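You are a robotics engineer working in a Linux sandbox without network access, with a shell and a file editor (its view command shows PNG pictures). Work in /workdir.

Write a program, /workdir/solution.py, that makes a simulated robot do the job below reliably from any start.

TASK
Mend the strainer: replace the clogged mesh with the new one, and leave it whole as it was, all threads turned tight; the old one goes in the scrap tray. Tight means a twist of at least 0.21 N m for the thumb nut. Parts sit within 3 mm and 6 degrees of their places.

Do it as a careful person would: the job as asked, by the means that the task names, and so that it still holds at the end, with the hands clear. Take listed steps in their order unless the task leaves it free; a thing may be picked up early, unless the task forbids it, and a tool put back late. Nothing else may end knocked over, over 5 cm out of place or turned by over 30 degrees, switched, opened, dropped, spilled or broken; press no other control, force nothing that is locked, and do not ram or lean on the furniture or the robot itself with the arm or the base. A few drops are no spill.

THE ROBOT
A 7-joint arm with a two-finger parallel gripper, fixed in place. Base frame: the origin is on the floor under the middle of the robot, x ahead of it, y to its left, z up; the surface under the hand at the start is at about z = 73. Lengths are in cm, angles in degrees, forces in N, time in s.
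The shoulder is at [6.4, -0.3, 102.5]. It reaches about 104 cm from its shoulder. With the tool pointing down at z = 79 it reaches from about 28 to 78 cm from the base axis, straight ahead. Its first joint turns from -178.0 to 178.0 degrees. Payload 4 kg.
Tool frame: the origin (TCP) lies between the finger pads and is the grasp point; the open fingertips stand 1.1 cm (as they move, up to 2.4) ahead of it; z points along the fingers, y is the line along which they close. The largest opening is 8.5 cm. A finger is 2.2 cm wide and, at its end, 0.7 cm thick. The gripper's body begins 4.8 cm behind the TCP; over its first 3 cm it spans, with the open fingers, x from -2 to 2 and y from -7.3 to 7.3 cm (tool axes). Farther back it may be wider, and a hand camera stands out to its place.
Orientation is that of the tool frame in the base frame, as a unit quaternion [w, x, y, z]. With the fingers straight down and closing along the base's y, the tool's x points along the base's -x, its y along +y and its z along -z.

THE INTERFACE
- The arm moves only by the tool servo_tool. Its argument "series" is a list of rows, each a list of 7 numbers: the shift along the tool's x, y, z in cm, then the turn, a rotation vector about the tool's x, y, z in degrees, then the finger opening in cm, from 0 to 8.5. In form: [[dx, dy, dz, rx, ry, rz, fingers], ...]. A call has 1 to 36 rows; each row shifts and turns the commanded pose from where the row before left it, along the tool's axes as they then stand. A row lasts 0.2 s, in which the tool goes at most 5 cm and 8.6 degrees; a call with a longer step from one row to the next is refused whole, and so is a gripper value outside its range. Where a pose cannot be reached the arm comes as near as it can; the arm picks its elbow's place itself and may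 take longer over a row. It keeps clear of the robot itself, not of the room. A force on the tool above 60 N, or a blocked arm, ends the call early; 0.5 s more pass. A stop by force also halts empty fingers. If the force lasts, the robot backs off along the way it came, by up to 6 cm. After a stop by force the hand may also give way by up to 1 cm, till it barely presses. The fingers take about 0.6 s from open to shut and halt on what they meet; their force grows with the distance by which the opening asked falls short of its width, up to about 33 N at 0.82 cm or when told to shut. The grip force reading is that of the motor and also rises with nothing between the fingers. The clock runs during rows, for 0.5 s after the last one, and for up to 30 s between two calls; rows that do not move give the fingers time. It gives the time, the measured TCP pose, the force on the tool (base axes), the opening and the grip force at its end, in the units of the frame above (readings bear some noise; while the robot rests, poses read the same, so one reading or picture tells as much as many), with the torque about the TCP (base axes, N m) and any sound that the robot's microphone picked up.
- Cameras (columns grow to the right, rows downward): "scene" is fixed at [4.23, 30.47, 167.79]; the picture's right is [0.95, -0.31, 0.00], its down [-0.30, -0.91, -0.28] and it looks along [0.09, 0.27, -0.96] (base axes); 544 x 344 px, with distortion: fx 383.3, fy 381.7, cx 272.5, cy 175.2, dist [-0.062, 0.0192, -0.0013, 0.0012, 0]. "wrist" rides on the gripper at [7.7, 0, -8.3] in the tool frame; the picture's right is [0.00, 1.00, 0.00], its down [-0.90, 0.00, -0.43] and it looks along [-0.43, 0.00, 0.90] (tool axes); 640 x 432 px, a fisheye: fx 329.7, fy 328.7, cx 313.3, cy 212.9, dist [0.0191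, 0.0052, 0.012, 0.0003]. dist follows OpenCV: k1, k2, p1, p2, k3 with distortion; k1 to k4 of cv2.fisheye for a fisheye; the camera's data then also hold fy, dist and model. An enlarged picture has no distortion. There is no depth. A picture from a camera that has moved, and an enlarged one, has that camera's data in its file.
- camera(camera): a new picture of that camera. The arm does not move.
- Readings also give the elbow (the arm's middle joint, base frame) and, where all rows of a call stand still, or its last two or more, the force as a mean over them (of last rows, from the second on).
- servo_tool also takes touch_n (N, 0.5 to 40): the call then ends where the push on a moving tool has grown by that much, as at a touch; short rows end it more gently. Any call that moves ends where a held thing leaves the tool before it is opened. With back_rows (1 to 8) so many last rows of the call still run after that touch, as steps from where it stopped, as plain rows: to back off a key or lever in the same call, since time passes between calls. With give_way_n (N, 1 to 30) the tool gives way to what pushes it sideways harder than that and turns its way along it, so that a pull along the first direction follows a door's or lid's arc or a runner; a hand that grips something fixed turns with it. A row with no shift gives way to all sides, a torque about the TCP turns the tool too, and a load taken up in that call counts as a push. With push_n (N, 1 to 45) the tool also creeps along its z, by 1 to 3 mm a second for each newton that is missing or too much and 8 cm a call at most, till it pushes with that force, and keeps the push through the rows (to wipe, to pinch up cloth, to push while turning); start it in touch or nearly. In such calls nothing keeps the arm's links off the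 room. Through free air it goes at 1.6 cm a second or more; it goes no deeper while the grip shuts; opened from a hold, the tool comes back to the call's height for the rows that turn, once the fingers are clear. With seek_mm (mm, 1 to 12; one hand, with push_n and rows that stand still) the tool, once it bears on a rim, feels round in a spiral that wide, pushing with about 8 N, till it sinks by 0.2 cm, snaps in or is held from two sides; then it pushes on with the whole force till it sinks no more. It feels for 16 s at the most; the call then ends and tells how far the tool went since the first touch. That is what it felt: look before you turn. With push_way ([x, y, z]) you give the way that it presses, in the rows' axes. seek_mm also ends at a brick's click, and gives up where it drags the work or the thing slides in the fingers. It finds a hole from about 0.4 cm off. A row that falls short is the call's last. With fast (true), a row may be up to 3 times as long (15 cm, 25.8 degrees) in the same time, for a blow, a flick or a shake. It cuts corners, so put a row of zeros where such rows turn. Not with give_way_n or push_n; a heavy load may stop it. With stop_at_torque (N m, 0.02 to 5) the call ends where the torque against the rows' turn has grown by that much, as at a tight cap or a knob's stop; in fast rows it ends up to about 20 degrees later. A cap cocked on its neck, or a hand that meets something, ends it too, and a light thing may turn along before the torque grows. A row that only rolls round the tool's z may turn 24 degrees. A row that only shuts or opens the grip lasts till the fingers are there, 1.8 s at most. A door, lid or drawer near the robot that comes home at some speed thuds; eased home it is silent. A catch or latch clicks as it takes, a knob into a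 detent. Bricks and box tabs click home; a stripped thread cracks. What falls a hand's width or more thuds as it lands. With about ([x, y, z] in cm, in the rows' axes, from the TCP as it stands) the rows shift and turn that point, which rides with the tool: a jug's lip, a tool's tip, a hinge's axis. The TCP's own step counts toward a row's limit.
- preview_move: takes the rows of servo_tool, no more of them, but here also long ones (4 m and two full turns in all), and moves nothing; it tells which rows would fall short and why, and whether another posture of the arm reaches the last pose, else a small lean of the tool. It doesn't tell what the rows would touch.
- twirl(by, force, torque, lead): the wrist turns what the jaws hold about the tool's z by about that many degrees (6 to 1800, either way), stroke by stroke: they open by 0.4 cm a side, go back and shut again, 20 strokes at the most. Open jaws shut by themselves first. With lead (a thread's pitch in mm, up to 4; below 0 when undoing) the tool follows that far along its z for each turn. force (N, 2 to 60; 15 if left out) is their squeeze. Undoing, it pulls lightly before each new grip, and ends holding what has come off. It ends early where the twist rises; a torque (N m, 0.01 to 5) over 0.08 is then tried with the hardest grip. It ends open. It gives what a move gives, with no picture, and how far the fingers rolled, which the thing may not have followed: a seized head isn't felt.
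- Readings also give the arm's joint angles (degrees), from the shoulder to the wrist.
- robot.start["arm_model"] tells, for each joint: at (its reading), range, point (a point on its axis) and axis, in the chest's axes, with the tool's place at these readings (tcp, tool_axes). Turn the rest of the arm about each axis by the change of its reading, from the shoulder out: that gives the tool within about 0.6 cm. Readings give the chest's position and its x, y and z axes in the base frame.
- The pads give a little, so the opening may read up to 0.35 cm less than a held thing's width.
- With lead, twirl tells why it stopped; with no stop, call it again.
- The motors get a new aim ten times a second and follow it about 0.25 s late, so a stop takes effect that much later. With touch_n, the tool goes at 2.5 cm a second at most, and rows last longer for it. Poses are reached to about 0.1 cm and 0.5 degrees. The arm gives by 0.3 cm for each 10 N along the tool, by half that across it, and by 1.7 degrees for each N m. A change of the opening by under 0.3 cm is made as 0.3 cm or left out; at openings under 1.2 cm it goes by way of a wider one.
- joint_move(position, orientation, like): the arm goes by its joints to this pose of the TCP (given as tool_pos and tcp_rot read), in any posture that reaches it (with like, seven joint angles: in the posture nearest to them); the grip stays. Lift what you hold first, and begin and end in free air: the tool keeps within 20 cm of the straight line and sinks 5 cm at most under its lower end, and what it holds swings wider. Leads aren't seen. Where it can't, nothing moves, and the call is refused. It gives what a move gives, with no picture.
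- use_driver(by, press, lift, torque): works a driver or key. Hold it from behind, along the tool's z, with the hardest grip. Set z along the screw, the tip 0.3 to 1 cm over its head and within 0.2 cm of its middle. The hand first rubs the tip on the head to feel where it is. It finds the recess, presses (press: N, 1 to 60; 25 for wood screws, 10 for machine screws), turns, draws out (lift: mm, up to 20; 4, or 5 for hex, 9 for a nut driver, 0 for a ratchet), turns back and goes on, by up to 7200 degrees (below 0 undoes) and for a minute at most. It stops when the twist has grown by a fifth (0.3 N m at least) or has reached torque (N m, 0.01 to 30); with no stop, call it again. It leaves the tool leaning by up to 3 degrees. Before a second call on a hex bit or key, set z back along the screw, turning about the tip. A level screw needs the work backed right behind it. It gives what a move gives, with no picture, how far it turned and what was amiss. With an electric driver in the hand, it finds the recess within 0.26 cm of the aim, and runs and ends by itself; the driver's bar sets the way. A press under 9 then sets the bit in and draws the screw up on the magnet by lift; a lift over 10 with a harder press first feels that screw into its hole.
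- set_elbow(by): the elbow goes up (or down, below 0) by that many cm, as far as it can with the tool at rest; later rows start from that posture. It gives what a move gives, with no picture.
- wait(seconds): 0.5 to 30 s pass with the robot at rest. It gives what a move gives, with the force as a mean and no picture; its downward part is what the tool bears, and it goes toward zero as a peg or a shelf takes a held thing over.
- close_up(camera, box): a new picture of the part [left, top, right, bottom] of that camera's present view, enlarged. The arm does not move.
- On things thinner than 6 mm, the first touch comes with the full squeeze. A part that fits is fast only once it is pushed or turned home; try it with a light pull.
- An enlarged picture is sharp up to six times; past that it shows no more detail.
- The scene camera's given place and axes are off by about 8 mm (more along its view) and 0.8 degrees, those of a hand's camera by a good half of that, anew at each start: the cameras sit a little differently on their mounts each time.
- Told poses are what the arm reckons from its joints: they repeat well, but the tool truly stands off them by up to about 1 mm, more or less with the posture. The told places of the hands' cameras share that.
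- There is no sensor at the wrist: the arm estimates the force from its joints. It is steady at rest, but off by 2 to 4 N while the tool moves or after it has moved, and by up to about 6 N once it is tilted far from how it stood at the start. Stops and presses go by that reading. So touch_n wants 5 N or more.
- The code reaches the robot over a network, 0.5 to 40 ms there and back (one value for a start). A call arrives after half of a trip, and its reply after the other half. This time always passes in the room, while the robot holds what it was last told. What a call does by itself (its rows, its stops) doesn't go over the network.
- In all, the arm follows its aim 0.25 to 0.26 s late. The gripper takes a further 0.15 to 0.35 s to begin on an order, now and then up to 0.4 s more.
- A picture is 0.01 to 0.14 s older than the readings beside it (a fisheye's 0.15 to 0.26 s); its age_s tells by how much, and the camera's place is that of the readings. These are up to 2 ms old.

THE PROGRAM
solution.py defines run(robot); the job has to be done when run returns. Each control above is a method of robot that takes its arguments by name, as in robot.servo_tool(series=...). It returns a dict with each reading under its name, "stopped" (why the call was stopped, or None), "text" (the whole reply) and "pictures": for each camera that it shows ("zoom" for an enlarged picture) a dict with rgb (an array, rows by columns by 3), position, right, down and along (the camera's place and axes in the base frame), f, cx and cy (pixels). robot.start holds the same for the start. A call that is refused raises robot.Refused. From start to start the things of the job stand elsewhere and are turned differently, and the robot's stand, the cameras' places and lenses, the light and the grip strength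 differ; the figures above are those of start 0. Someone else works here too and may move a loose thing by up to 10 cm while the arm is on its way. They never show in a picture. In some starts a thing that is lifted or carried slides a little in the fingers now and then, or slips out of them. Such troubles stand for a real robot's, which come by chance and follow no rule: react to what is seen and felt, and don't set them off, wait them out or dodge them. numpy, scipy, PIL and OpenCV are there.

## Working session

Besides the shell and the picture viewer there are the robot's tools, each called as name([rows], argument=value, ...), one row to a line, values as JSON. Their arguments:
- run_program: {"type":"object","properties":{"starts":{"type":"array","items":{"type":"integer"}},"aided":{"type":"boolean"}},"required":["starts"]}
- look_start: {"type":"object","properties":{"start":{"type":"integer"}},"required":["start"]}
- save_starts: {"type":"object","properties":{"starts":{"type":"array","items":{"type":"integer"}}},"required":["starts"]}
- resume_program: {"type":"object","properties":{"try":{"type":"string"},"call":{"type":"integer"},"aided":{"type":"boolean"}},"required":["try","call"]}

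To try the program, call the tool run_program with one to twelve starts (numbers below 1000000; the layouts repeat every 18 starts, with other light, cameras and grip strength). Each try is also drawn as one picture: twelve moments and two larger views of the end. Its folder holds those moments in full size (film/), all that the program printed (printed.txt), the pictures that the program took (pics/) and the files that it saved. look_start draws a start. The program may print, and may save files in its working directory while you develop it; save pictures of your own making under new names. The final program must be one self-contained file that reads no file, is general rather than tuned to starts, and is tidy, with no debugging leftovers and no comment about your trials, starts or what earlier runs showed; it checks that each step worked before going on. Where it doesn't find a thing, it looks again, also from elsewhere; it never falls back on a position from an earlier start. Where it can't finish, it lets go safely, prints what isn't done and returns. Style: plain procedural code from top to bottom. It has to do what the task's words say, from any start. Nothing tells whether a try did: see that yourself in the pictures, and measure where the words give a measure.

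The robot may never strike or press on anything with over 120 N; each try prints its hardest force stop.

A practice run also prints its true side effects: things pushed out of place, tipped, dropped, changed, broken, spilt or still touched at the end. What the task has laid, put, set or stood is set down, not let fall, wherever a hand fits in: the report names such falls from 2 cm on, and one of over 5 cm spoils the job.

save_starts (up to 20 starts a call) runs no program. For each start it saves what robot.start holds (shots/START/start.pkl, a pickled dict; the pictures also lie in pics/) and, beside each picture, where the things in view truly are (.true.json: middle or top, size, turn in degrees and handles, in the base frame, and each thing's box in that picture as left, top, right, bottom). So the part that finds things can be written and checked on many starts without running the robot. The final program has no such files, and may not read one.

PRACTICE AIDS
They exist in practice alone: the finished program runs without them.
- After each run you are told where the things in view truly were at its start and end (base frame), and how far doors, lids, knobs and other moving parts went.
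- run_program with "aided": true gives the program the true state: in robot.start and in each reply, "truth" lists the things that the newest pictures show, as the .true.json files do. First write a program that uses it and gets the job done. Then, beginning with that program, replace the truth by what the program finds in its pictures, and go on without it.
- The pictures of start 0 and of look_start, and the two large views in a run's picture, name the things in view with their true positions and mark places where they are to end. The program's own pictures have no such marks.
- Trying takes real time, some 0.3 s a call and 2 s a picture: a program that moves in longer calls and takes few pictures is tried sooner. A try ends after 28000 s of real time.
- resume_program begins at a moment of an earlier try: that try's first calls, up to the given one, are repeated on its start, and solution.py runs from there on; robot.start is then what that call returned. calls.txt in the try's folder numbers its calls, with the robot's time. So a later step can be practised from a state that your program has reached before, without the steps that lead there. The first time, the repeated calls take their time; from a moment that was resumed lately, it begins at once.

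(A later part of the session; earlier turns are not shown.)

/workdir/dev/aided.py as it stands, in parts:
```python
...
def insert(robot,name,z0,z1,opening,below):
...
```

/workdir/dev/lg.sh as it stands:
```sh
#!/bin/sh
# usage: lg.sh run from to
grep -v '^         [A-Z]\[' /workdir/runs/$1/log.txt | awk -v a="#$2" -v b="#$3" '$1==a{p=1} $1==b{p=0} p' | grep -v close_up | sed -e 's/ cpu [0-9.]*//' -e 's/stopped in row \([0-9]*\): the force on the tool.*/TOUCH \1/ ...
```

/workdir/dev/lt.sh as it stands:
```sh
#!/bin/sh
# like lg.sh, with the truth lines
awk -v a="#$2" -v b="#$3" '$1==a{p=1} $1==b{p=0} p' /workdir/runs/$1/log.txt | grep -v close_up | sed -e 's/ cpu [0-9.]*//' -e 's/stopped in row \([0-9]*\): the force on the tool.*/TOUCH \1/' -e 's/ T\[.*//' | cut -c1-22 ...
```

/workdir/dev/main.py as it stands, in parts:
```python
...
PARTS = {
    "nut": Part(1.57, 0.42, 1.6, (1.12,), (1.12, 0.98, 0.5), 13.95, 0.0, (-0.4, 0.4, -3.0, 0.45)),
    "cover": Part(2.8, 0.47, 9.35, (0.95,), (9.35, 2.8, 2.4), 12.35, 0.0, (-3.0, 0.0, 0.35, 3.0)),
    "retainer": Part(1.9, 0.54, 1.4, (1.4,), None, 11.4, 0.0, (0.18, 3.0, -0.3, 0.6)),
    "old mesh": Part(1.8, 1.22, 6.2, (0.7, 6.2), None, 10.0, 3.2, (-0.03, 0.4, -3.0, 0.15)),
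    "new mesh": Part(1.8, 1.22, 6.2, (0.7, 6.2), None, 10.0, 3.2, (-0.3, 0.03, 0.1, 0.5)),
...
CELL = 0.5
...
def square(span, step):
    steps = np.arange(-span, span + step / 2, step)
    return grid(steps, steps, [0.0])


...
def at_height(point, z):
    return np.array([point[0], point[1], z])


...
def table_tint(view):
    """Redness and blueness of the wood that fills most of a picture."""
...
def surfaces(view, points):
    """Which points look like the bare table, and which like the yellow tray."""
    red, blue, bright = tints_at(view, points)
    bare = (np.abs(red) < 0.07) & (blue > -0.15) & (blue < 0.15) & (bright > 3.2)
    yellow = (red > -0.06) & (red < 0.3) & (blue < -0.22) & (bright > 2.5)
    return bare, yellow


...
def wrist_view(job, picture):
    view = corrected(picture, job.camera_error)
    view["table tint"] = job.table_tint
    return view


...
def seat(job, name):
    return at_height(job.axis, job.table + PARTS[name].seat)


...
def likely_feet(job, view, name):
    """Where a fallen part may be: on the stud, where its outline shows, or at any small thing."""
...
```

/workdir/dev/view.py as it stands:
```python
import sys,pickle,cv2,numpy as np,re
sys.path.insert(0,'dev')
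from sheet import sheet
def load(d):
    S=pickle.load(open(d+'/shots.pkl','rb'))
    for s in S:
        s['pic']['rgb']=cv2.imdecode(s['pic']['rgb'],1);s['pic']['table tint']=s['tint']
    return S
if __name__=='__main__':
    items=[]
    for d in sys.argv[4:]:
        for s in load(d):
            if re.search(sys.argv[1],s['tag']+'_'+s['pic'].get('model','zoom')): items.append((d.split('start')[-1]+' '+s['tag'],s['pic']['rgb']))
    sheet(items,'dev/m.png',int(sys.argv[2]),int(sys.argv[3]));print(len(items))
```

```bash
cd /workdir; ls runs/024_start69/pics | tail -5; cat dev/t_any.py | head -60; cat dev/trace.py; cat dev/chaos.py; free -g; nproc
```

```text
111_zoom.png
116_zoom.json
116_zoom.png
128_wrist.json
128_wrist.png
import sys;sys.path.insert(0,'dev')
from view import *
import main as M, time
from main import *
def V(s):
    v=corrected(s['pic'],s['err']);v['table tint']=s['tint'];return v
def draw(v,name,top,axis,col=(0,255,0),im=None):
    im=v['rgb'].copy() if im is None else im
    p,t,seen=outline(name,top[None],axis[None],v['eye'],120)
    for q in project(v,p[seen]): cv2.circle(im,(int(round(q[0])),int(round(q[1]))),1,col,-1)
    return im


# ============================================================ development wrapper
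import sys, pickle as _pk, time as _time, traceback as _tb
_LOG = open('log.txt', 'w')
_SH = []
_ST = dict(T={}, step='', job=None, sb=[])
_NM = {'nut': 'thumb nut', 'cover': 'strainer cover', 'retainer': 'mesh retainer', 'old mesh': 'clogged mesh', 'new mesh': 'new mesh'}
np.set_printoptions(precision=2, suppress=True, linewidth=200)
def _log(*a):
    print(*a, file=_LOG); _LOG.flush()
def _brief(r):
    T = {t['name']: t for t in r.get('truth', [])}
    _ST['T'].update(T)
    return ' '.join('%s%s/%s/%s' % (k, T[n].get('centre', T[n].get('top')), T[n]['yaw'], T[n].get('tilt')) for k, n in (('N', 'thumb nut'), ('C', 'strainer cover'), ('R', 'mesh retainer'), ('O', 'clogged mesh'), ('M', 'new mesh'), ('T', 'scrap')) if n in T).replace(', ', ',')
def _ttop(name):
    t = _ST['T'].get(_NM[name])
    return None if not t else np.array([*t['centre'][:2], t['centre'][2] + PARTS[name].height / 2])
class _Proxy:
    def __init__(s, r):
        s._r = r; s.start = r.start; s.Refused = r.Refused; s.n = 0; s.last = ''
    def __getattr__(s, k):
        f = getattr(s._r, k)
        def g(**kw):
            r = f(**kw); s.n += 1
            opts = {a: b for a, b in kw.items() if a not in ('series', 'like', 'orientation', 'camera')}
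            if 'series' in kw: opts['n'] = len(kw['series'])
            if k in ('camera', 'close_up'):
                p = dict(list(r['pictures'].values())[0]); j = _ST['job']
                p['rgb'] = cv2.imencode('.jpg', p['rgb'], [cv2.IMWRITE_JPEG_QUALITY, 95])[1]
                _SH.append(dict(tag='%d %s' % (s.n, _ST['step']), pic=p, truth=r.get('truth'), p=j.position, R=j.rotation, err=j.camera_error, tint=j.table_tint, held=j.held, table=j.table, axis=j.axis, places=dict(j.places), shoulder=j.shoulder))
                _log('  #%d' % s.n, k, opts)
            else:
                extra = {a: r[a] for a in r if a in ('heard', 'fingers rolled', 'strokes') or a.startswith('out of') or a.startswith('the tool went')}
                _log('  #%d' % s.n, k[:5], opts, 't', r['time_s'], r['tool_pos'], 'F', r['wrist_force'], 'tz', r['torque'][2], 'gap', r['finger_gap'], r['finger_force'], 'q7', r['joint angles'][6], (r['stopped'] or '')[:75], extra or '')
                if 'heard' in r: _ST['sb'].append('heard %s #%d' % (r['heard'], s.n))
            b = _brief(r)
            if b != s.last: _log('        ', b); s.last = b
            return r
        return g
def _wrap(name, after=None, step=False):
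    f = globals()[name]
    def g(*a, **kw):
        if step:
            _ST['job'] = a[0]; _ST['step'] = ' '.join([name, *map(str, a[1:])]); _log('=====', _ST['step'])
        t = _time.process_time()
        try: out = f(*a, **kw)
        except Setback as e:
            if step: _log('!!!!! setback', e); _ST['sb'].append('%s #%d' % (e, a[0].robot.n))
            raise
        if after and not (name == 'fit_part' and sys._getframe(1).f_code.co_name == 'fit_resting'): _log('   >', name, after(out, *a), 'cpu %.1f' % (_time.process_time() - t))
        return out
    globals()[name] = g
def _err(name, top):
    t = _ttop(name)
    return '' if t is None else 'err %s' % (top - t)
for _n in ('find_strainer', 'calibrate', 'lay_aside', 'discard', 'refit', 'start_nut', 'tighten_nut', 'withdraw'):
    _wrap(_n, step=True)
_wrap('fit_part', lambda o, v, n, *a: '%s top %s axis %s sup %.2f col %.2f %s' % (n, o[0], o[1], o[2], colour_shares(v, n, o[0][None], o[1][None])[0], _err(n, o[0])))
_wrap('solve_camera', lambda o, *a: '%s %s %.2f %s' % (o[0], o[1], o[2], _err('cover', o[1])))
_wrap('likely_places', lambda o, v, n, *a: '%s %s' % (n, [p[:2].round(1).tolist() for p in o]))
_wrap('choose_turn', lambda o, j, n, top, *a: '%s roll %.0f lean %.0f' % (n, j.yaw - yaw_at(j, top, 0), j.lean))
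_wrap('measure_hold', lambda o, j: 'hold %s lean %.1f' % (j.hold, j.lean))
_wrap('look_at_fallen', lambda o, j, n, *a: '%s foot %s axis %s sup %.2f' % (n, foot_of(n, o[0], o[1]), o[1], o[2]))
_wrap('likely_feet', lambda o, j, v, n: '%s %s' % (n, [p.round(1).tolist() for p in o[2:]]))
_wrap('note_hold', lambda o, j, *a: 'hold %s upright %.0f' % (j.hold, j.upright))
_wrap('turn_and_lay', lambda o, *a: '')
_wrap('clearing_lifts', lambda o, j, P: np.round(np.array(P)[:, 2] + o - j.table, 1))
_wrap('drag_clear', lambda o, *a: _ST['sb'].append('dragged') or '')
_wrap('free_spot', lambda o, *a: o)
_wrap('find_tray', lambda o, *a: o)
_wrap('pull_test', lambda o, *a: o)
_wrap('twist_nut', lambda o, *a: _ST['sb'].append('twist %.2f' % o) or o)
_run = run
def run(robot):
    p = _Proxy(robot); _brief(robot.start)
    try: _run(p)
    except Exception: print(_tb.format_exc()[-900:])
    finally:
        _pk.dump(_SH, open('shots.pkl', 'wb'))
        print('calls', p.n, '; '.join(_ST['sb'])[:900])


# ---- practice only: lets go of the carried part now and then, to exercise the recovery
_plain_getattr = _Proxy.__getattr__
_CH = dict(rng=None, drops=0)
def _chaos_getattr(s, k):
    g = _plain_getattr(s, k)
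    if k != 'servo_tool': return g
    if _CH['rng'] is None:
        _CH['rng'] = np.random.default_rng(int(s.start['pictures']['scene']['rgb'].sum()) + SEED)
    def h(**kw):
        job, rng, rows = _ST['job'], _CH['rng'], kw['series']
        way = sum(np.linalg.norm(r[:3]) for r in rows)
        if (job and job.held and way > 3 and 'touch_n' not in kw and _CH['drops'] < MAXDROPS
                and rng.random() < CHANCE[job.held] * way / 15):
            _CH['drops'] += 1
            moving = [r for r in rows if any(r[:6])]
            n = int(rng.integers(0, len(moving)))
            wide = 2 * PARTS[job.held].radius + 0.4
            _log('@@@@@ drop', job.held); _ST['sb'].append('DROP')
            g(series=(moving[:n] + [r[:6] + [wide] for r in moving[n:n + 4]] + [[0] * 6 + [wide]] * 2)[-36:])
            return dict(g(series=[[0] * 6 + [job.gap]] * 2), stopped='the held thing left the tool')
        return g(**kw)
    return h
_Proxy.__getattr__ = _chaos_getattr
               total        used        free      shared  buff/cache   available
Mem:               3           0           2           0           0           3
Swap:              0           0           0
2
```

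```bash
cd /workdir; ls runs/024_start69/pics | grep png | tr '\n' ' '; cat runs/024_start69/pics/128_wrist.json | head -c 1500; grep -n "solve_camera" runs/024_start69/log.txt
```

```text
000_scene.png 000_wrist.png 005_wrist.png 006_zoom.png 008_zoom.png 011_zoom.png 013_zoom.png 016_zoom.png 018_zoom.png 021_zoom.png 031_wrist.png 032_zoom.png 034_wrist.png 035_zoom.png 076_zoom.png 080_zoom.png 085_wrist.png 086_zoom.png 090_zoom.png 100_wrist.png 101_zoom.png 102_zoom.png 103_zoom.png 104_zoom.png 105_zoom.png 106_zoom.png 107_zoom.png 110_wrist.png 111_zoom.png 116_zoom.png 128_wrist.png {"position": [57.95, -6.4, 120.59], "right": [-0.1279, -0.9918, -0.0012], "down": [-0.9637, 0.124, 0.2364], "along": [-0.2344, 0.0314, -0.9717], "f": 329.7, "cx": 313.3, "cy": 212.9, "fy": 328.7, "dist": [0.0191, 0.0052, 0.012, 0.0003], "model": "fisheye", "age_s": 0.171}32:   > solve_camera [ 0.32 -0.11  0.07  0.46  0.17 -0.36 -0.02] [62.14 -6.98 85.35] 0.96 err [ 0.04  0.02 -0.03] cpu 0.1
37:   > solve_camera [ 0.32 -0.13  0.12  0.46  0.17 -0.35 -0.01] [62.14 -6.98 85.3 ] 0.96 err [ 0.04  0.02 -0.08] cpu 0.0
```

View /workdir/runs/024_start69/pics/128_wrist.png

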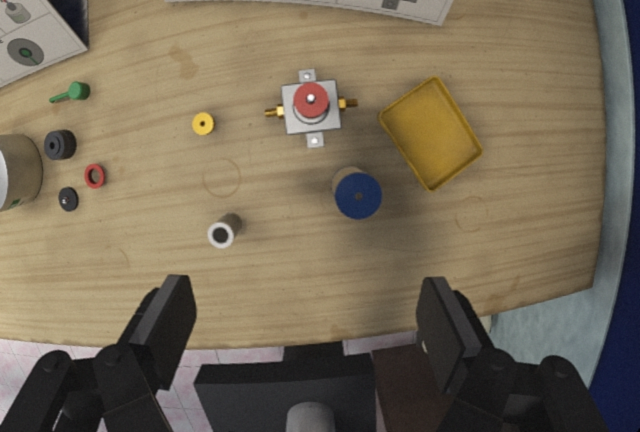

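```bash
cd /workdir; cat > dev/t_69.py <<'EOF'
import sys;sys.path.insert(0,'dev')
import json,resource,time
from main import *
import main as M
from PIL import Image
def load(p):
    d=json.load(open(p+'.json')); d['rgb']=np.array(Image.open(p+'.png').convert('RGB')); return d
pic=load('runs/024_start69/pics/128_wrist'); p0=load('runs/024_start69/pics/005_wrist')
job=SimpleNamespace(table=72.95,axis=np.array([62.14,-6.98,85.3]),camera_error=np.array([0.32,-0.13,0.12,0.46,0.17,-0.35,-0.01]),shoulder=np.array([6.4,-.3,102.5]),misses=[])
job.table_tint=table_tint(p0|{'rgb':p0['rgb'][:int(p0['cy'])]})
job.places={n:seat(job,n) for n in('retainer','old mesh')}; job.places['nut']=np.array([62.1,8.6,74.6]); job.places['new mesh']=np.array([46.7,7.2,79.2])
view=wrist_view(job,pic)
job.cells=at_height(job.axis,job.table+1)+square(45,CELL); job.bare,job.yellow=surfaces(view,job.cells)
print(resource.getrusage(0).ru_maxrss/1e3)
f=M.likely_poses
def lp(view,name,tops,*a):
    print(len(tops)); return f(view,name,tops,*a)
M.likely_poses=lp
for n in PARTS:
    t=time.time(); o=likely_feet(job,view,n); print(n,time.time()-t,resource.getrusage(0).ru_maxrss/1e3, np.round(o,1).tolist())
EOF
python dev/t_69.py; cat runs/024_start69/printed.txt; ls -la runs/024_start69 runs/024_start70
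```

```text
112.536
192420
nut 3.536041498184204 408.408 [[62.1, -7.0, 85.3], [62.1, -7.0, 87.3], [59.6, -7.5, 83.0], [63.6, -4.0, 73.0], [62.1, 8.1, 74.6], [47.2, 6.7, 79.2], [45.6, 9.0, 73.0], [57.7, 29.6, 72.9], [64.6, 36.2, 72.9], [54.8, 36.6, 72.9]]
585936
cover 1.5437800884246826 1052.292 [[62.1, -7.0, 76.0], [62.1, -7.0, 78.0], [50.6, -11.0, 73.0], [46.6, -17.5, 73.0], [43.1, -10.5, 73.0], [44.6, -16.0, 73.0], [43.1, -13.0, 73.0]]
192420
retainer 0.3310861587524414 1052.292 [[62.1, -7.0, 83.0], [62.1, -7.0, 85.0], [62.6, -7.0, 76.0], [63.1, -9.5, 73.0], [63.6, -4.5, 73.0], [65.1, -7.0, 73.0], [57.6, 29.0, 73.0]]
412770
old mesh 3.7131447792053223 1052.292 [[62.1, -7.0, 76.8], [62.1, -7.0, 78.8], [60.6, -1.5, 73.0], [59.6, -18.0, 73.0], [59.6, -20.5, 73.0], [62.1, 8.0, 73.0], [47.6, 5.5, 73.0]]
412770
new mesh 2.757235050201416 1052.292 [[62.1, -7.0, 76.8], [62.1, -7.0, 78.8], [62.1, -6.5, 73.0], [61.6, -9.0, 76.0], [56.6, -6.5, 73.0], [48.2, 4.7, 79.2], [46.6, 7.5, 73.0], [45.5, 9.0, 72.9], [64.6, 36.2, 72.9], [54.8, 36.6, 72.9]]
runs/024_start69:
total 1356
drwxr-xr-x  4 agent agent    4096 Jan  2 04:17 .
drwxr-xr-x 87 agent agent    4096 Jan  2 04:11 ..
-rw-r--r--  1 agent agent    2288 Jan  1  1970 calls.txt
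drwxr-xr-x  2 agent agent    4096 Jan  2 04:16 film
-rw-r--r--  1 agent agent 1281732 Jan  1  1970 film.png
-rw-r--r--  1 agent agent   17567 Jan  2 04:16 log.txt
drwxr-xr-x  2 agent agent    4096 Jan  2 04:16 pics
-rw-r--r--  1 agent agent       0 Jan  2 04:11 printed.txt
-rw-r--r--  1 agent agent   62823 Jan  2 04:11 solution.py

runs/024_start70:
total 11148
drwxr-xr-x  4 agent agent    4096 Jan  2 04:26 .
drwxr-xr-x 87 agent agent    4096 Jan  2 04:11 ..
-rw-r--r--  1 agent agent    8479 Jan  1  1970 calls.txt
drwxr-xr-x  2 agent agent    4096 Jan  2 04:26 film
-rw-r--r--  1 agent agent 1447277 Jan  1  1970 film.png
-rw-r--r--  1 agent agent   64516 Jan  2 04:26 log.txt
drwxr-xr-x  2 agent agent   12288 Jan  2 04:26 pics
-rw-r--r--  1 agent agent     262 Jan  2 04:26 printed.txt
-rw-r--r--  1 agent agent 9786083 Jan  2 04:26 shots.pkl
-rw-r--r--  1 agent agent   62823 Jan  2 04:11 solution.py
```

```bash
cd /workdir; grep -n -i "60 N\|force on the tool\b" runs/024_start70/log.txt | cut -c1-220 | tail -20; cat runs/024_start70/printed.txt; awk '/ F \[/{ match($0,/F \[[^]]*\]/); s=substr($0,RSTART+3,RLENGTH-4); split(s,a,","); m=sqrt(a[1]^2+a[2]^2+a[3]^2); if(m>16) print }' runs/024_start70/log.txt | cut -c1-220
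```

```text
33:  #20 servo {'touch_n': 7, 'n': 36} t 42.5 [57.12, -7.04, 87.51] F [1.2, 0.5, 1.9] tz 0.17 gap 4.44 0.0 q7 74.2 stopped in row 36: the force on the tool changed by as much as was asked; t 
53:  #34 twirl {'by': -800, 'force': 25, 'lead': -1.25} t 59.3 [57.14, -7.01, 87.68] F [3.4, -0.8, 0.9] tz 0.11 gap 3.15 30.0 q7 -3.5 the force on the tool passed its limit at 60 N (the readings are from after {'fingers 
114:  #73 servo {'touch_n': 6.5, 'n': 36} t 332.8 [51.59, 7.51, 75.64] F [-0.5, -0.7, 1.6] tz 0.12 gap 3.15 29.9 q7 -2.8 stopped in row 33: the force on the tool changed by as much as was asked; t 
152:  #92 servo {'touch_n': 6.5, 'n': 31} t 371.1 [59.53, 14.55, 82.95] F [-1.6, -0.9, 1.6] tz 0.17 gap 5.57 30.0 q7 -0.4 stopped in row 27: the force on the tool changed by as much as was asked; t 
238:  #137 servo {'touch_n': 6.5, 'n': 36} t 453.9 [43.7, -26.04, 75.27] F [0.2, -0.8, 0.9] tz -0.01 gap 3.73 29.8 q7 16.1 stopped in row 34: the force on the tool changed by as much as was asked; t 
348:  #200 servo {'touch_n': 6.5, 'n': 36} t 559.6 [60.09, -21.27, 79.3] F [-0.7, -0.6, 0.8] tz 0.04 gap 3.47 17.2 q7 4.9 stopped in row 34: the force on the tool changed by as much as was asked; t 
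394:  #225 servo {'touch_n': 7, 'n': 15} t 615.7 [57.23, -7.07, 82.67] F [0.3, 0.9, 0.9] tz 0.16 gap 3.52 16.9 q7 3.8 stopped in row 15: the force on the tool changed by as much as was asked; t 
433:  #246 servo {'touch_n': 7, 'n': 36} t 660.0 [57.17, -6.99, 85.44] F [0.0, 0.3, 0.2] tz 0.11 gap 3.73 30.0 q7 4.9 stopped in row 36: the force on the tool changed by as much as was asked; t 
536:  #302 servo {'touch_n': 6.5, 'n': 36} t 773.6 [53.76, 17.06, 81.36] F [-0.4, -0.5, 2.7] tz 0.18 gap 5.63 29.0 q7 99.7 stopped in row 33: the force on the tool changed by as much as was asked; t 
598:  #335 servo {'touch_n': 7, 'n': 23} t 847.9 [57.12, -7.0, 85.13] F [0.3, -2.3, 0.8] tz 0.0 gap 5.57 29.4 q7 5.1 stopped in row 23: the force on the tool changed by as much as was asked; t 
644:  #358 servo {'touch_n': 6, 'n': 8} t 891.5 [57.11, -7.01, 88.43] F [1.4, 0.8, 0.7] tz 0.14 gap 3.15 30.0 q7 122.5 stopped in row 8: the force on the tool changed by as much as was asked; th 
The strainer is mended.
calls 389 DROP; the retainer slipped out of the fingers #111; DROP; the old mesh slipped out of the fingers #157; the cover is no longer where it was seen #258; DROP; heard thud #273; the cover slipped out of the fingers #275; twist 0.48
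```

```bash
cd /workdir; cat runs/024_start72/printed.txt; bash dev/lt.sh 024_start72 100 142 | grep -v "look_at_fallen.*sup -\?0.[0-4]" | cut -c1-200
```

```text
Stopped: the arm did not get where it should. Not done: take off the cover, take off the retainer, put the clogged mesh in the tray, fit the new mesh, refit the retainer, refit the cover, start the nut on its thread, tighten the nut.
calls 140 DROP; heard thud #80; the cover slipped out of the fingers #82; DROP; the cover slipped out of the fingers #107; the arm did not get where it should #136; the arm did not get where it should #137; the arm did not get where it should #138; the arm did not get where it should #139; the arm did not get where it should #140
  #100 servo {'n': 3} t 384.1 [-1.87, 58.65, 86.45] F [-1.6, 0.2, 0.6] tz 0.07 gap 7.8 0.1 q7 6.1  
   > fit_part cover top [-1.89 58.69 82.35] axis [-0.  0.  1.] sup 0.99 col 1.00 err [ 0.11 -0.01 -0.03]
  #102 servo {'n': 3} t 385.3 [-1.86, 58.71, 85.18] F [-1.3, -1.5, 2.1] tz 0.07 gap 7.8 0.1 q7 5.9  
  #103 servo {'touch_n': 7, 'n': 26} t 391.1 [-1.89, 58.75, 82.05] F [-1.2, 1.0, 0.9] tz 0.08 gap 7.8 0.0 q7 5.3  
  #104 servo {'n': 2} t 392.9 [-1.88, 58.71, 82.05] F [-0.4, 1.1, 0.6] tz 0.11 gap 5.56 39.0 q7 5.3  
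         N[12.5,47.7,73.8]/88.0/0 C[-1.9,58.7,77.7]/9.0/0 R[7.0,62.1,83.7]/0.0/0 O[7.0,62.1,79.9]/0.0/0 M[0.6,54.4,76.1]/-81.0/0
   > note_hold hold [-0.01 -0.   -0.3 ] upright 0
   > clearing_lifts [16.7]
@@@@@ drop cover
  #105 servo {'n': 9} t 395.2 [-1.84, 58.7, 89.77] F [0.5, 0.0, 1.5] tz -0.09 gap 6.01 0.1 q7 6.8  
         N[12.5,47.7,73.8]/88.0/0 C[-5.2,53.4,76.6]/-10.0/80 R[7.0,62.1,83.7]/0.0/0 O[7.0,62.1,79.9]/0.0/0 M[0.9,54.4,76.1]/-67.0/0
  #106 servo {'n': 2} t 396.7 [-1.84, 58.7, 89.75] F [0.5, 0.0, 1.5] tz -0.09 gap 0.0 30.0 q7 6.8  
         N[12.5,47.7,73.8]/88.0/0 C[-7.9,56.4,75.8]/157.0/90 R[7.0,62.1,83.7]/0.0/0 O[7.0,62.1,79.9]/0.0/0 M[0.9,54.4,76.1]/-67.0/0
  #107 wait {'seconds': 2} t 399.2 [-1.84, 58.7, 89.75] F [0.5, 0.0, 1.5] tz -0.09 gap 0.0 30.3 q7 6.8  
!!!!! setback the cover slipped out of the fingers
===== lay_aside cover
  #108 servo {'n': 3} t 400.3 [-1.83, 58.69, 92.0] F [-0.4, 0.1, 2.5] tz -0.04 gap 0.0 30.4 q7 7.2  
  #109 servo {'n': 7} t 402.2 [-1.87, 58.73, 97.01] F [-1.0, -1.2, 0.8] tz 0.02 gap 8.52 0.0 q7 -16.2  
  #110 servo {'n': 7} t 404.1 [6.86, 51.99, 110.97] F [-0.7, -0.8, 1.6] tz -0.02 gap 8.52 0.1 q7 -4.5  
  #111 camera {}
   > likely_feet cover [[-4.0, 64.1, 73.0], [-6.5, 65.1, 73.0], [-5.5, 55.6, 73.0], [-8.0, 56.6, 73.0], [-11.5, 48.1, 73.0]]
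   > look_at_fallen cover foot [-4.4  64.33 73.  ] axis [-0.39 -0.92  0.01] sup 0.59
   > look_at_fallen cover foot [-4.41 64.34 73.  ] axis [-0.39 -0.92  0.  ] sup 0.62
   > look_at_fallen cover foot [-7.45 56.4  73.  ] axis [ 0.34  0.94 -0.03] sup 0.69
   > look_at_fallen cover foot [-7.69 56.4  73.  ] axis [-0.39 -0.92 -0.02] sup 0.85
   > look_at_fallen cover foot [-10.87  48.57  73.  ] axis [0.38 0.93 0.  ] sup 0.53
  #119 servo {'n': 3} t 416.6 [6.74, 49.98, 111.02] F [1.4, -1.3, 1.9] tz 0.02 gap 8.52 0.0 q7 -4.6  
  #120 camera {}
   > look_at_fallen cover foot [-7.72 56.4  73.  ] axis [-0.39 -0.92 -0.01] sup 0.82
   > choose_turn cover roll 141 lean -20
  #122 servo {'touch_n': 12, 'n': 36} t 425.7 [-4.98, 52.19, 97.81] F [-0.8, -0.7, 0.6] tz -0.1 gap 7.84 0.0 q7 78.1  
  #123 servo {'touch_n': 12, 'n': 13} t 428.8 [-9.25, 52.99, 93.08] F [0.5, -0.3, 0.0] tz 0.12 gap 7.84 0.1 q7 98.8  
  #124 servo {'touch_n': 12, 'n': 18} t 433.0 [-9.15, 53.06, 84.44] F [0.1, -0.7, -1.0] tz 0.07 gap 7.84 0.1 q7 88.5  
  #125 servo {'n': 3} t 434.1 [-9.1, 53.07, 84.09] F [0.5, 0.7, 0.5] tz 0.17 gap 7.84 0.0 q7 88.0  
   > look_at_fallen cover foot [-7.83 56.42 73.  ] axis [-0.39 -0.92  0.  ] sup 0.90
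  #127 servo {'n': 4} t 435.5 [-9.28, 53.07, 79.99] F [-0.3, 0.5, 1.4] tz 0.04 gap 7.84 0.1 q7 84.2  
  #128 servo {'touch_n': 7, 'n': 25} t 441.1 [-9.2, 53.09, 77.11] F [-0.3, -0.8, 1.5] tz 0.13 gap 7.84 0.1 q7 79.9  
  #129 servo {'n': 2} t 443.1 [-9.27, 53.12, 77.15] F [0.4, -1.8, 3.5] tz 0.05 gap 5.6 38.4 q7 79.2  
         N[12.5,47.7,73.8]/88.0/0 C[-7.9,56.5,75.8]/157.0/90 R[7.0,62.1,83.7]/0.0/0 O[7.0,62.1,79.9]/0.0/0 M[0.9,54.4,76.1]/-67.0/0
   > note_hold hold [ 1.47 -0.    0.89] upright 70
   > clearing_lifts [8.2]
  #130 servo {'n': 6} t 444.8 [-9.26, 53.05, 81.06] F [-0.7, 0.0, -1.2] tz -0.05 gap 5.6 38.8 q7 84.7  
         N[12.5,47.7,73.8]/88.0/0 C[-7.8,56.4,79.7]/157.0/90 R[7.0,62.1,83.7]/0.0/0 O[7.0,62.1,79.9]/0.0/0 M[0.9,54.4,76.1]/-67.0/0
   > free_spot [-19.11  45.94  73.  ]
   > choose_turn cover roll 30 lean 70
   > clearing_lifts [8.1 8.1 8.1 9.  8.1 8.1 8.1 8.1 8.1 8.1 8.1 8.1 8.1]
  #131 servo {'n': 28} t 451.1 [-19.11, 45.97, 81.15] F [0.1, -0.2, 0.7] tz 0.07 gap 5.6 38.2 q7 6.3  
         N[12.5,47.7,73.8]/88.0/0 C[-16.0,44.1,79.8]/60.0/90 R[7.0,62.1,83.7]/0.0/0 O[7.0,62.1,79.9]/0.0/0 M[0.9,54.4,76.1]/-67.0/0
   > clearing_lifts [ 8.2  8.5  8.8  9.1  9.4  9.8 10.3 10.6 10.7 10.9 11.2 11.5 11.8]
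  #132 servo {'n': 29} t 457.5 [-17.96, 45.26, 84.75] F [-0.8, 2.6, -0.5] tz 0.17 gap 5.6 38.1 q7 25.4  
         N[12.5,47.7,73.8]/88.0/0 C[-19.1,46.0,81.1]/4.0/1 R[7.0,62.1,83.7]/0.0/0 O[7.0,62.1,79.9]/0.0/0 M[0.9,54.4,76.1]/-67.0/0
  #133 servo {'touch_n': 6.5, 'n': 36} t 464.6 [-17.93, 45.26, 81.38] F [-0.4, 2.0, -0.4] tz 0.1 gap 5.6 38.4 q7 30.1 TOUCH 33
         N[12.5,47.7,73.8]/88.0/0 C[-19.1,46.0,77.7]/3.0/1 R[7.0,62.1,83.7]/0.0/0 O[7.0,62.1,79.9]/0.0/0 M[0.9,54.4,76.1]/-67.0/0
  #134 servo {'n': 2} t 465.9 [-17.92, 45.26, 81.38] F [-0.3, 1.9, -0.7] tz 0.1 gap 7.84 0.0 q7 30.1  
         N[12.5,47.7,73.8]/88.0/0 C[-19.0,46.1,77.7]/3.0/0 R[7.0,62.1,83.7]/0.0/0 O[7.0,62.1,79.9]/0.0/0 M[0.9,54.4,76.1]/-67.0/0
  #135 servo {'n': 10} t 468.7 [-18.05, 45.21, 112.04] F [-1.0, 1.7, 0.1] tz -0.08 gap 7.84 0.2 q7 -50.3  
===== lay_aside cover
  #136 servo {'n': 15} t 471.5 [-1.14, 49.88, 111.29] F [1.5, 0.2, 1.2] tz 0.17 gap 8.52 0.1 q7 -165.7  {'out of reach, approached as far as the arm can': "row 9 (row 9: the arm would meet the robot's
!!!!! setback the arm did not get where it should
===== lay_aside cover
  #137 servo {'n': 7} t 472.2 [-0.99, 49.84, 111.29] F [0.7, -0.1, 0.8] tz 0.09 gap 8.52 0.1 q7 -165.3  {'out of reach, approached as far as the arm can': "row 1 (row 1: the arm would meet the robot's
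!!!!! setback the arm did not get where it should
===== lay_aside cover
  #138 servo {'n': 7} t 472.9 [-1.01, 49.85, 111.3] F [0.9, -0.1, 0.8] tz 0.1 gap 8.52 0.1 q7 -165.3  {'out of reach, approached as far as the arm can': "row 1 (row 1: the arm would meet the robot's b
!!!!! setback the arm did not get where it should
===== lay_aside cover
  #139 servo {'n': 7} t 473.7 [-1.01, 49.85, 111.29] F [0.8, -0.1, 0.7] tz 0.1 gap 8.52 0.1 q7 -165.3  {'out of reach, approached as far as the arm can': "row 1 (row 1: the arm would meet the robot's 
!!!!! setback the arm did not get where it should
===== lay_aside cover
  #140 servo {'n': 7} t 474.4 [-1.0, 49.85, 111.29] F [0.9, -0.1, 0.8] tz 0.11 gap 8.52 0.0 q7 -165.3  {'out of reach, approached as far as the arm can': "row 1 (row 1: the arm would meet the robot's 
!!!!! setback the arm did not get where it should
===== withdraw
```

```bash
cd /workdir; grep -l "passed its limit" runs/*/log.txt | wc -l; grep -H "passed its limit" runs/*/log.txt | cut -c1-260; ls runs | wc -l; sed -n 45,60p runs/024_start70/log.txt | cut -c1-330; cat dev/resume.py; cat dev/body_rec.py; sed -n 130,142p runs/024_start72/calls.txt
```

```text
1
runs/024_start70/log.txt:  #34 twirl {'by': -800, 'force': 25, 'lead': -1.25} t 59.3 [57.14, -7.01, 87.68] F [3.4, -0.8, 0.9] tz 0.11 gap 3.15 30.0 q7 -3.5 the force on the tool passed its limit at 60 N (the readings are from after {'fingers rolled': 0.0, 'str
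85
  #28 camera {}
   > likely_places nut [[65.3, 5.5], [58.1, -7.8], [52.3, -6.8], [64.3, 3.0], [56.8, -12.0]] cpu 0.1
  #29 close_up {'box': [266, 46, 356, 136]}
   > fit_part nut top [56.98 -7.01 86.99] axis [-0.  0.  1.] sup 0.87 col 1.00 err [-0.12 -0.01  0.09] cpu 0.1
  #30 servo {'n': 8} t 54.6 [57.09, -6.89, 91.89] F [0.2, -1.3, 0.2] tz 0.14 gap 8.51 0.1 q7 -2.6  
  #31 servo {'n': 2} t 55.9 [57.09, -6.89, 91.89] F [0.2, -1.3, 0.4] tz 0.14 gap 4.6 0.1 q7 -2.6  
  #32 servo {'n': 3} t 57.0 [57.02, -7.01, 88.0] F [1.4, 0.4, 1.5] tz 0.17 gap 4.6 0.1 q7 -3.6  
  #33 servo {'n': 3} t 58.2 [57.1, -7.07, 87.91] F [0.7, -0.6, 2.0] tz 0.18 gap 4.6 0.0 q7 -3.5  
  #34 twirl {'by': -800, 'force': 25, 'lead': -1.25} t 59.3 [57.14, -7.01, 87.68] F [3.4, -0.8, 0.9] tz 0.11 gap 3.15 30.0 q7 -3.5 the force on the tool passed its limit at 60 N (the readings are from after {'fingers rolled': 0.0, 'strokes': 0}
         N[57.1,-7.0,86.2]/-74.0/0 C[57.1,-7.0,80.7]/-90.0/0 O[57.1,-7.0,79.9]/-90.0/0 M[64.3,4.2,76.1]/120.0/0 T[60.0,-21.2,73.4]/-114.0/None
  #35 servo {'n': 2} t 60.6 [57.1, -6.98, 87.95] F [1.1, -1.0, 0.6] tz 0.11 gap 4.67 0.1 q7 -3.6  
  #36 servo {'n': 3} t 61.8 [57.07, -7.06, 87.59] F [1.3, -0.1, 1.0] tz 0.14 gap 4.67 0.1 q7 -3.5  
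  #37 servo {'n': 3} t 62.9 [57.12, -6.99, 87.72] F [-0.2, -0.7, 0.6] tz 0.15 gap 4.67 0.1 q7 -3.6  
  #38 servo {'n': 2} t 64.2 [57.12, -7.01, 87.72] F [0.2, -0.8, 0.8] tz 0.14 gap 3.15 29.5 q7 -3.6  
   > note_hold hold [0.   0.   1.05] upright -0 cpu 0.0
  #39 servo {'n': 7} t 66.2 [57.12, -7.02, 87.73] F [1.3, -0.7, -10.7] tz 0.13 gap 3.15 29.7 q7 -3.6  
"""usage: resume.py RUN CALL body.py  -> solution.py that restores the job as of that call and runs body(job)"""
import sys,pickle,base64,numpy as np,re
from scipy.spatial.transform import Rotation
run,call,body=sys.argv[1],int(sys.argv[2]),sys.argv[3]
S=pickle.load(open('/workdir/runs/%s/shots.pkl'%run,'rb'))
n=int(run.split('start')[-1])
s=[x for x in S if int(x['tag'].split()[0])<=call][-1]
f=[x for x in S if x['pic'].get('model')=='fisheye'][0]
lens={k:v for k,v in f['pic'].items() if k!='rgb'}
lens['position']=f['R'].T@(np.array(lens['position'])-f['p'])
for k in ('right','down','along'): lens[k]=f['R'].T@np.array(lens[k])
if 'shoulder' in s: sh=s['shoulder']
else:
    st=pickle.load(open('/workdir/shots/%d/start.pkl'%n,'rb'))
    sh=np.add(st["chest position"], st["arm_model"]["point"][0]) * [1, 1, 0]; sh[2]=st["chest position"][2] + st["arm_model"]["point"][1][2]
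def plain(v):
    if isinstance(v,np.ndarray): return 'np.array(%r)'%v.tolist()
    if isinstance(v,dict): return '{'+', '.join('%r: %s'%(k,plain(x)) for k,x in v.items())+'}'
    if isinstance(v,np.floating): return repr(float(v))
    return repr(v)
state=dict(table=s['table'],axis=s['axis'],places=s['places'],camera_error=s['err'],table_tint=s['tint'],shoulder=sh,lens=lens)
src=open('/workdir/dev/main.py').read()+open('/workdir/dev/trace.py').read()+'\n'+open(body).read()+'''

def _run(robot):
    job = SimpleNamespace(robot=robot, held=None, fallen=set(), misses=[], **%s)
    job.lens['rgb'] = np.zeros((432, 640, 3), np.uint8)
    robot.n = %d
    _ST['job'] = job
    note(job, robot.start)
    job.gap = min(8.5, robot.start['finger_gap'])
    job.yaw, job.lean = hand_angles(job)
    body(job)
'''%(plain(state),call)
open('/workdir/solution.py','w').write(src);compile(src,'s','exec');print('built',s['tag'],list(s['places']))
def body(job):
    job.fallen.add(NAME); job.places.pop(NAME, None)
    keep_trying(job, lay_aside, NAME)
130 444.8 s servo_tool
131 451.1 s servo_tool
132 457.5 s servo_tool
133 464.6 s servo_tool
134 465.9 s servo_tool
135 468.7 s servo_tool
136 471.5 s servo_tool
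137 472.2 s servo_tool
138 472.9 s servo_tool
139 473.7 s servo_tool
140 474.4 s servo_tool
```

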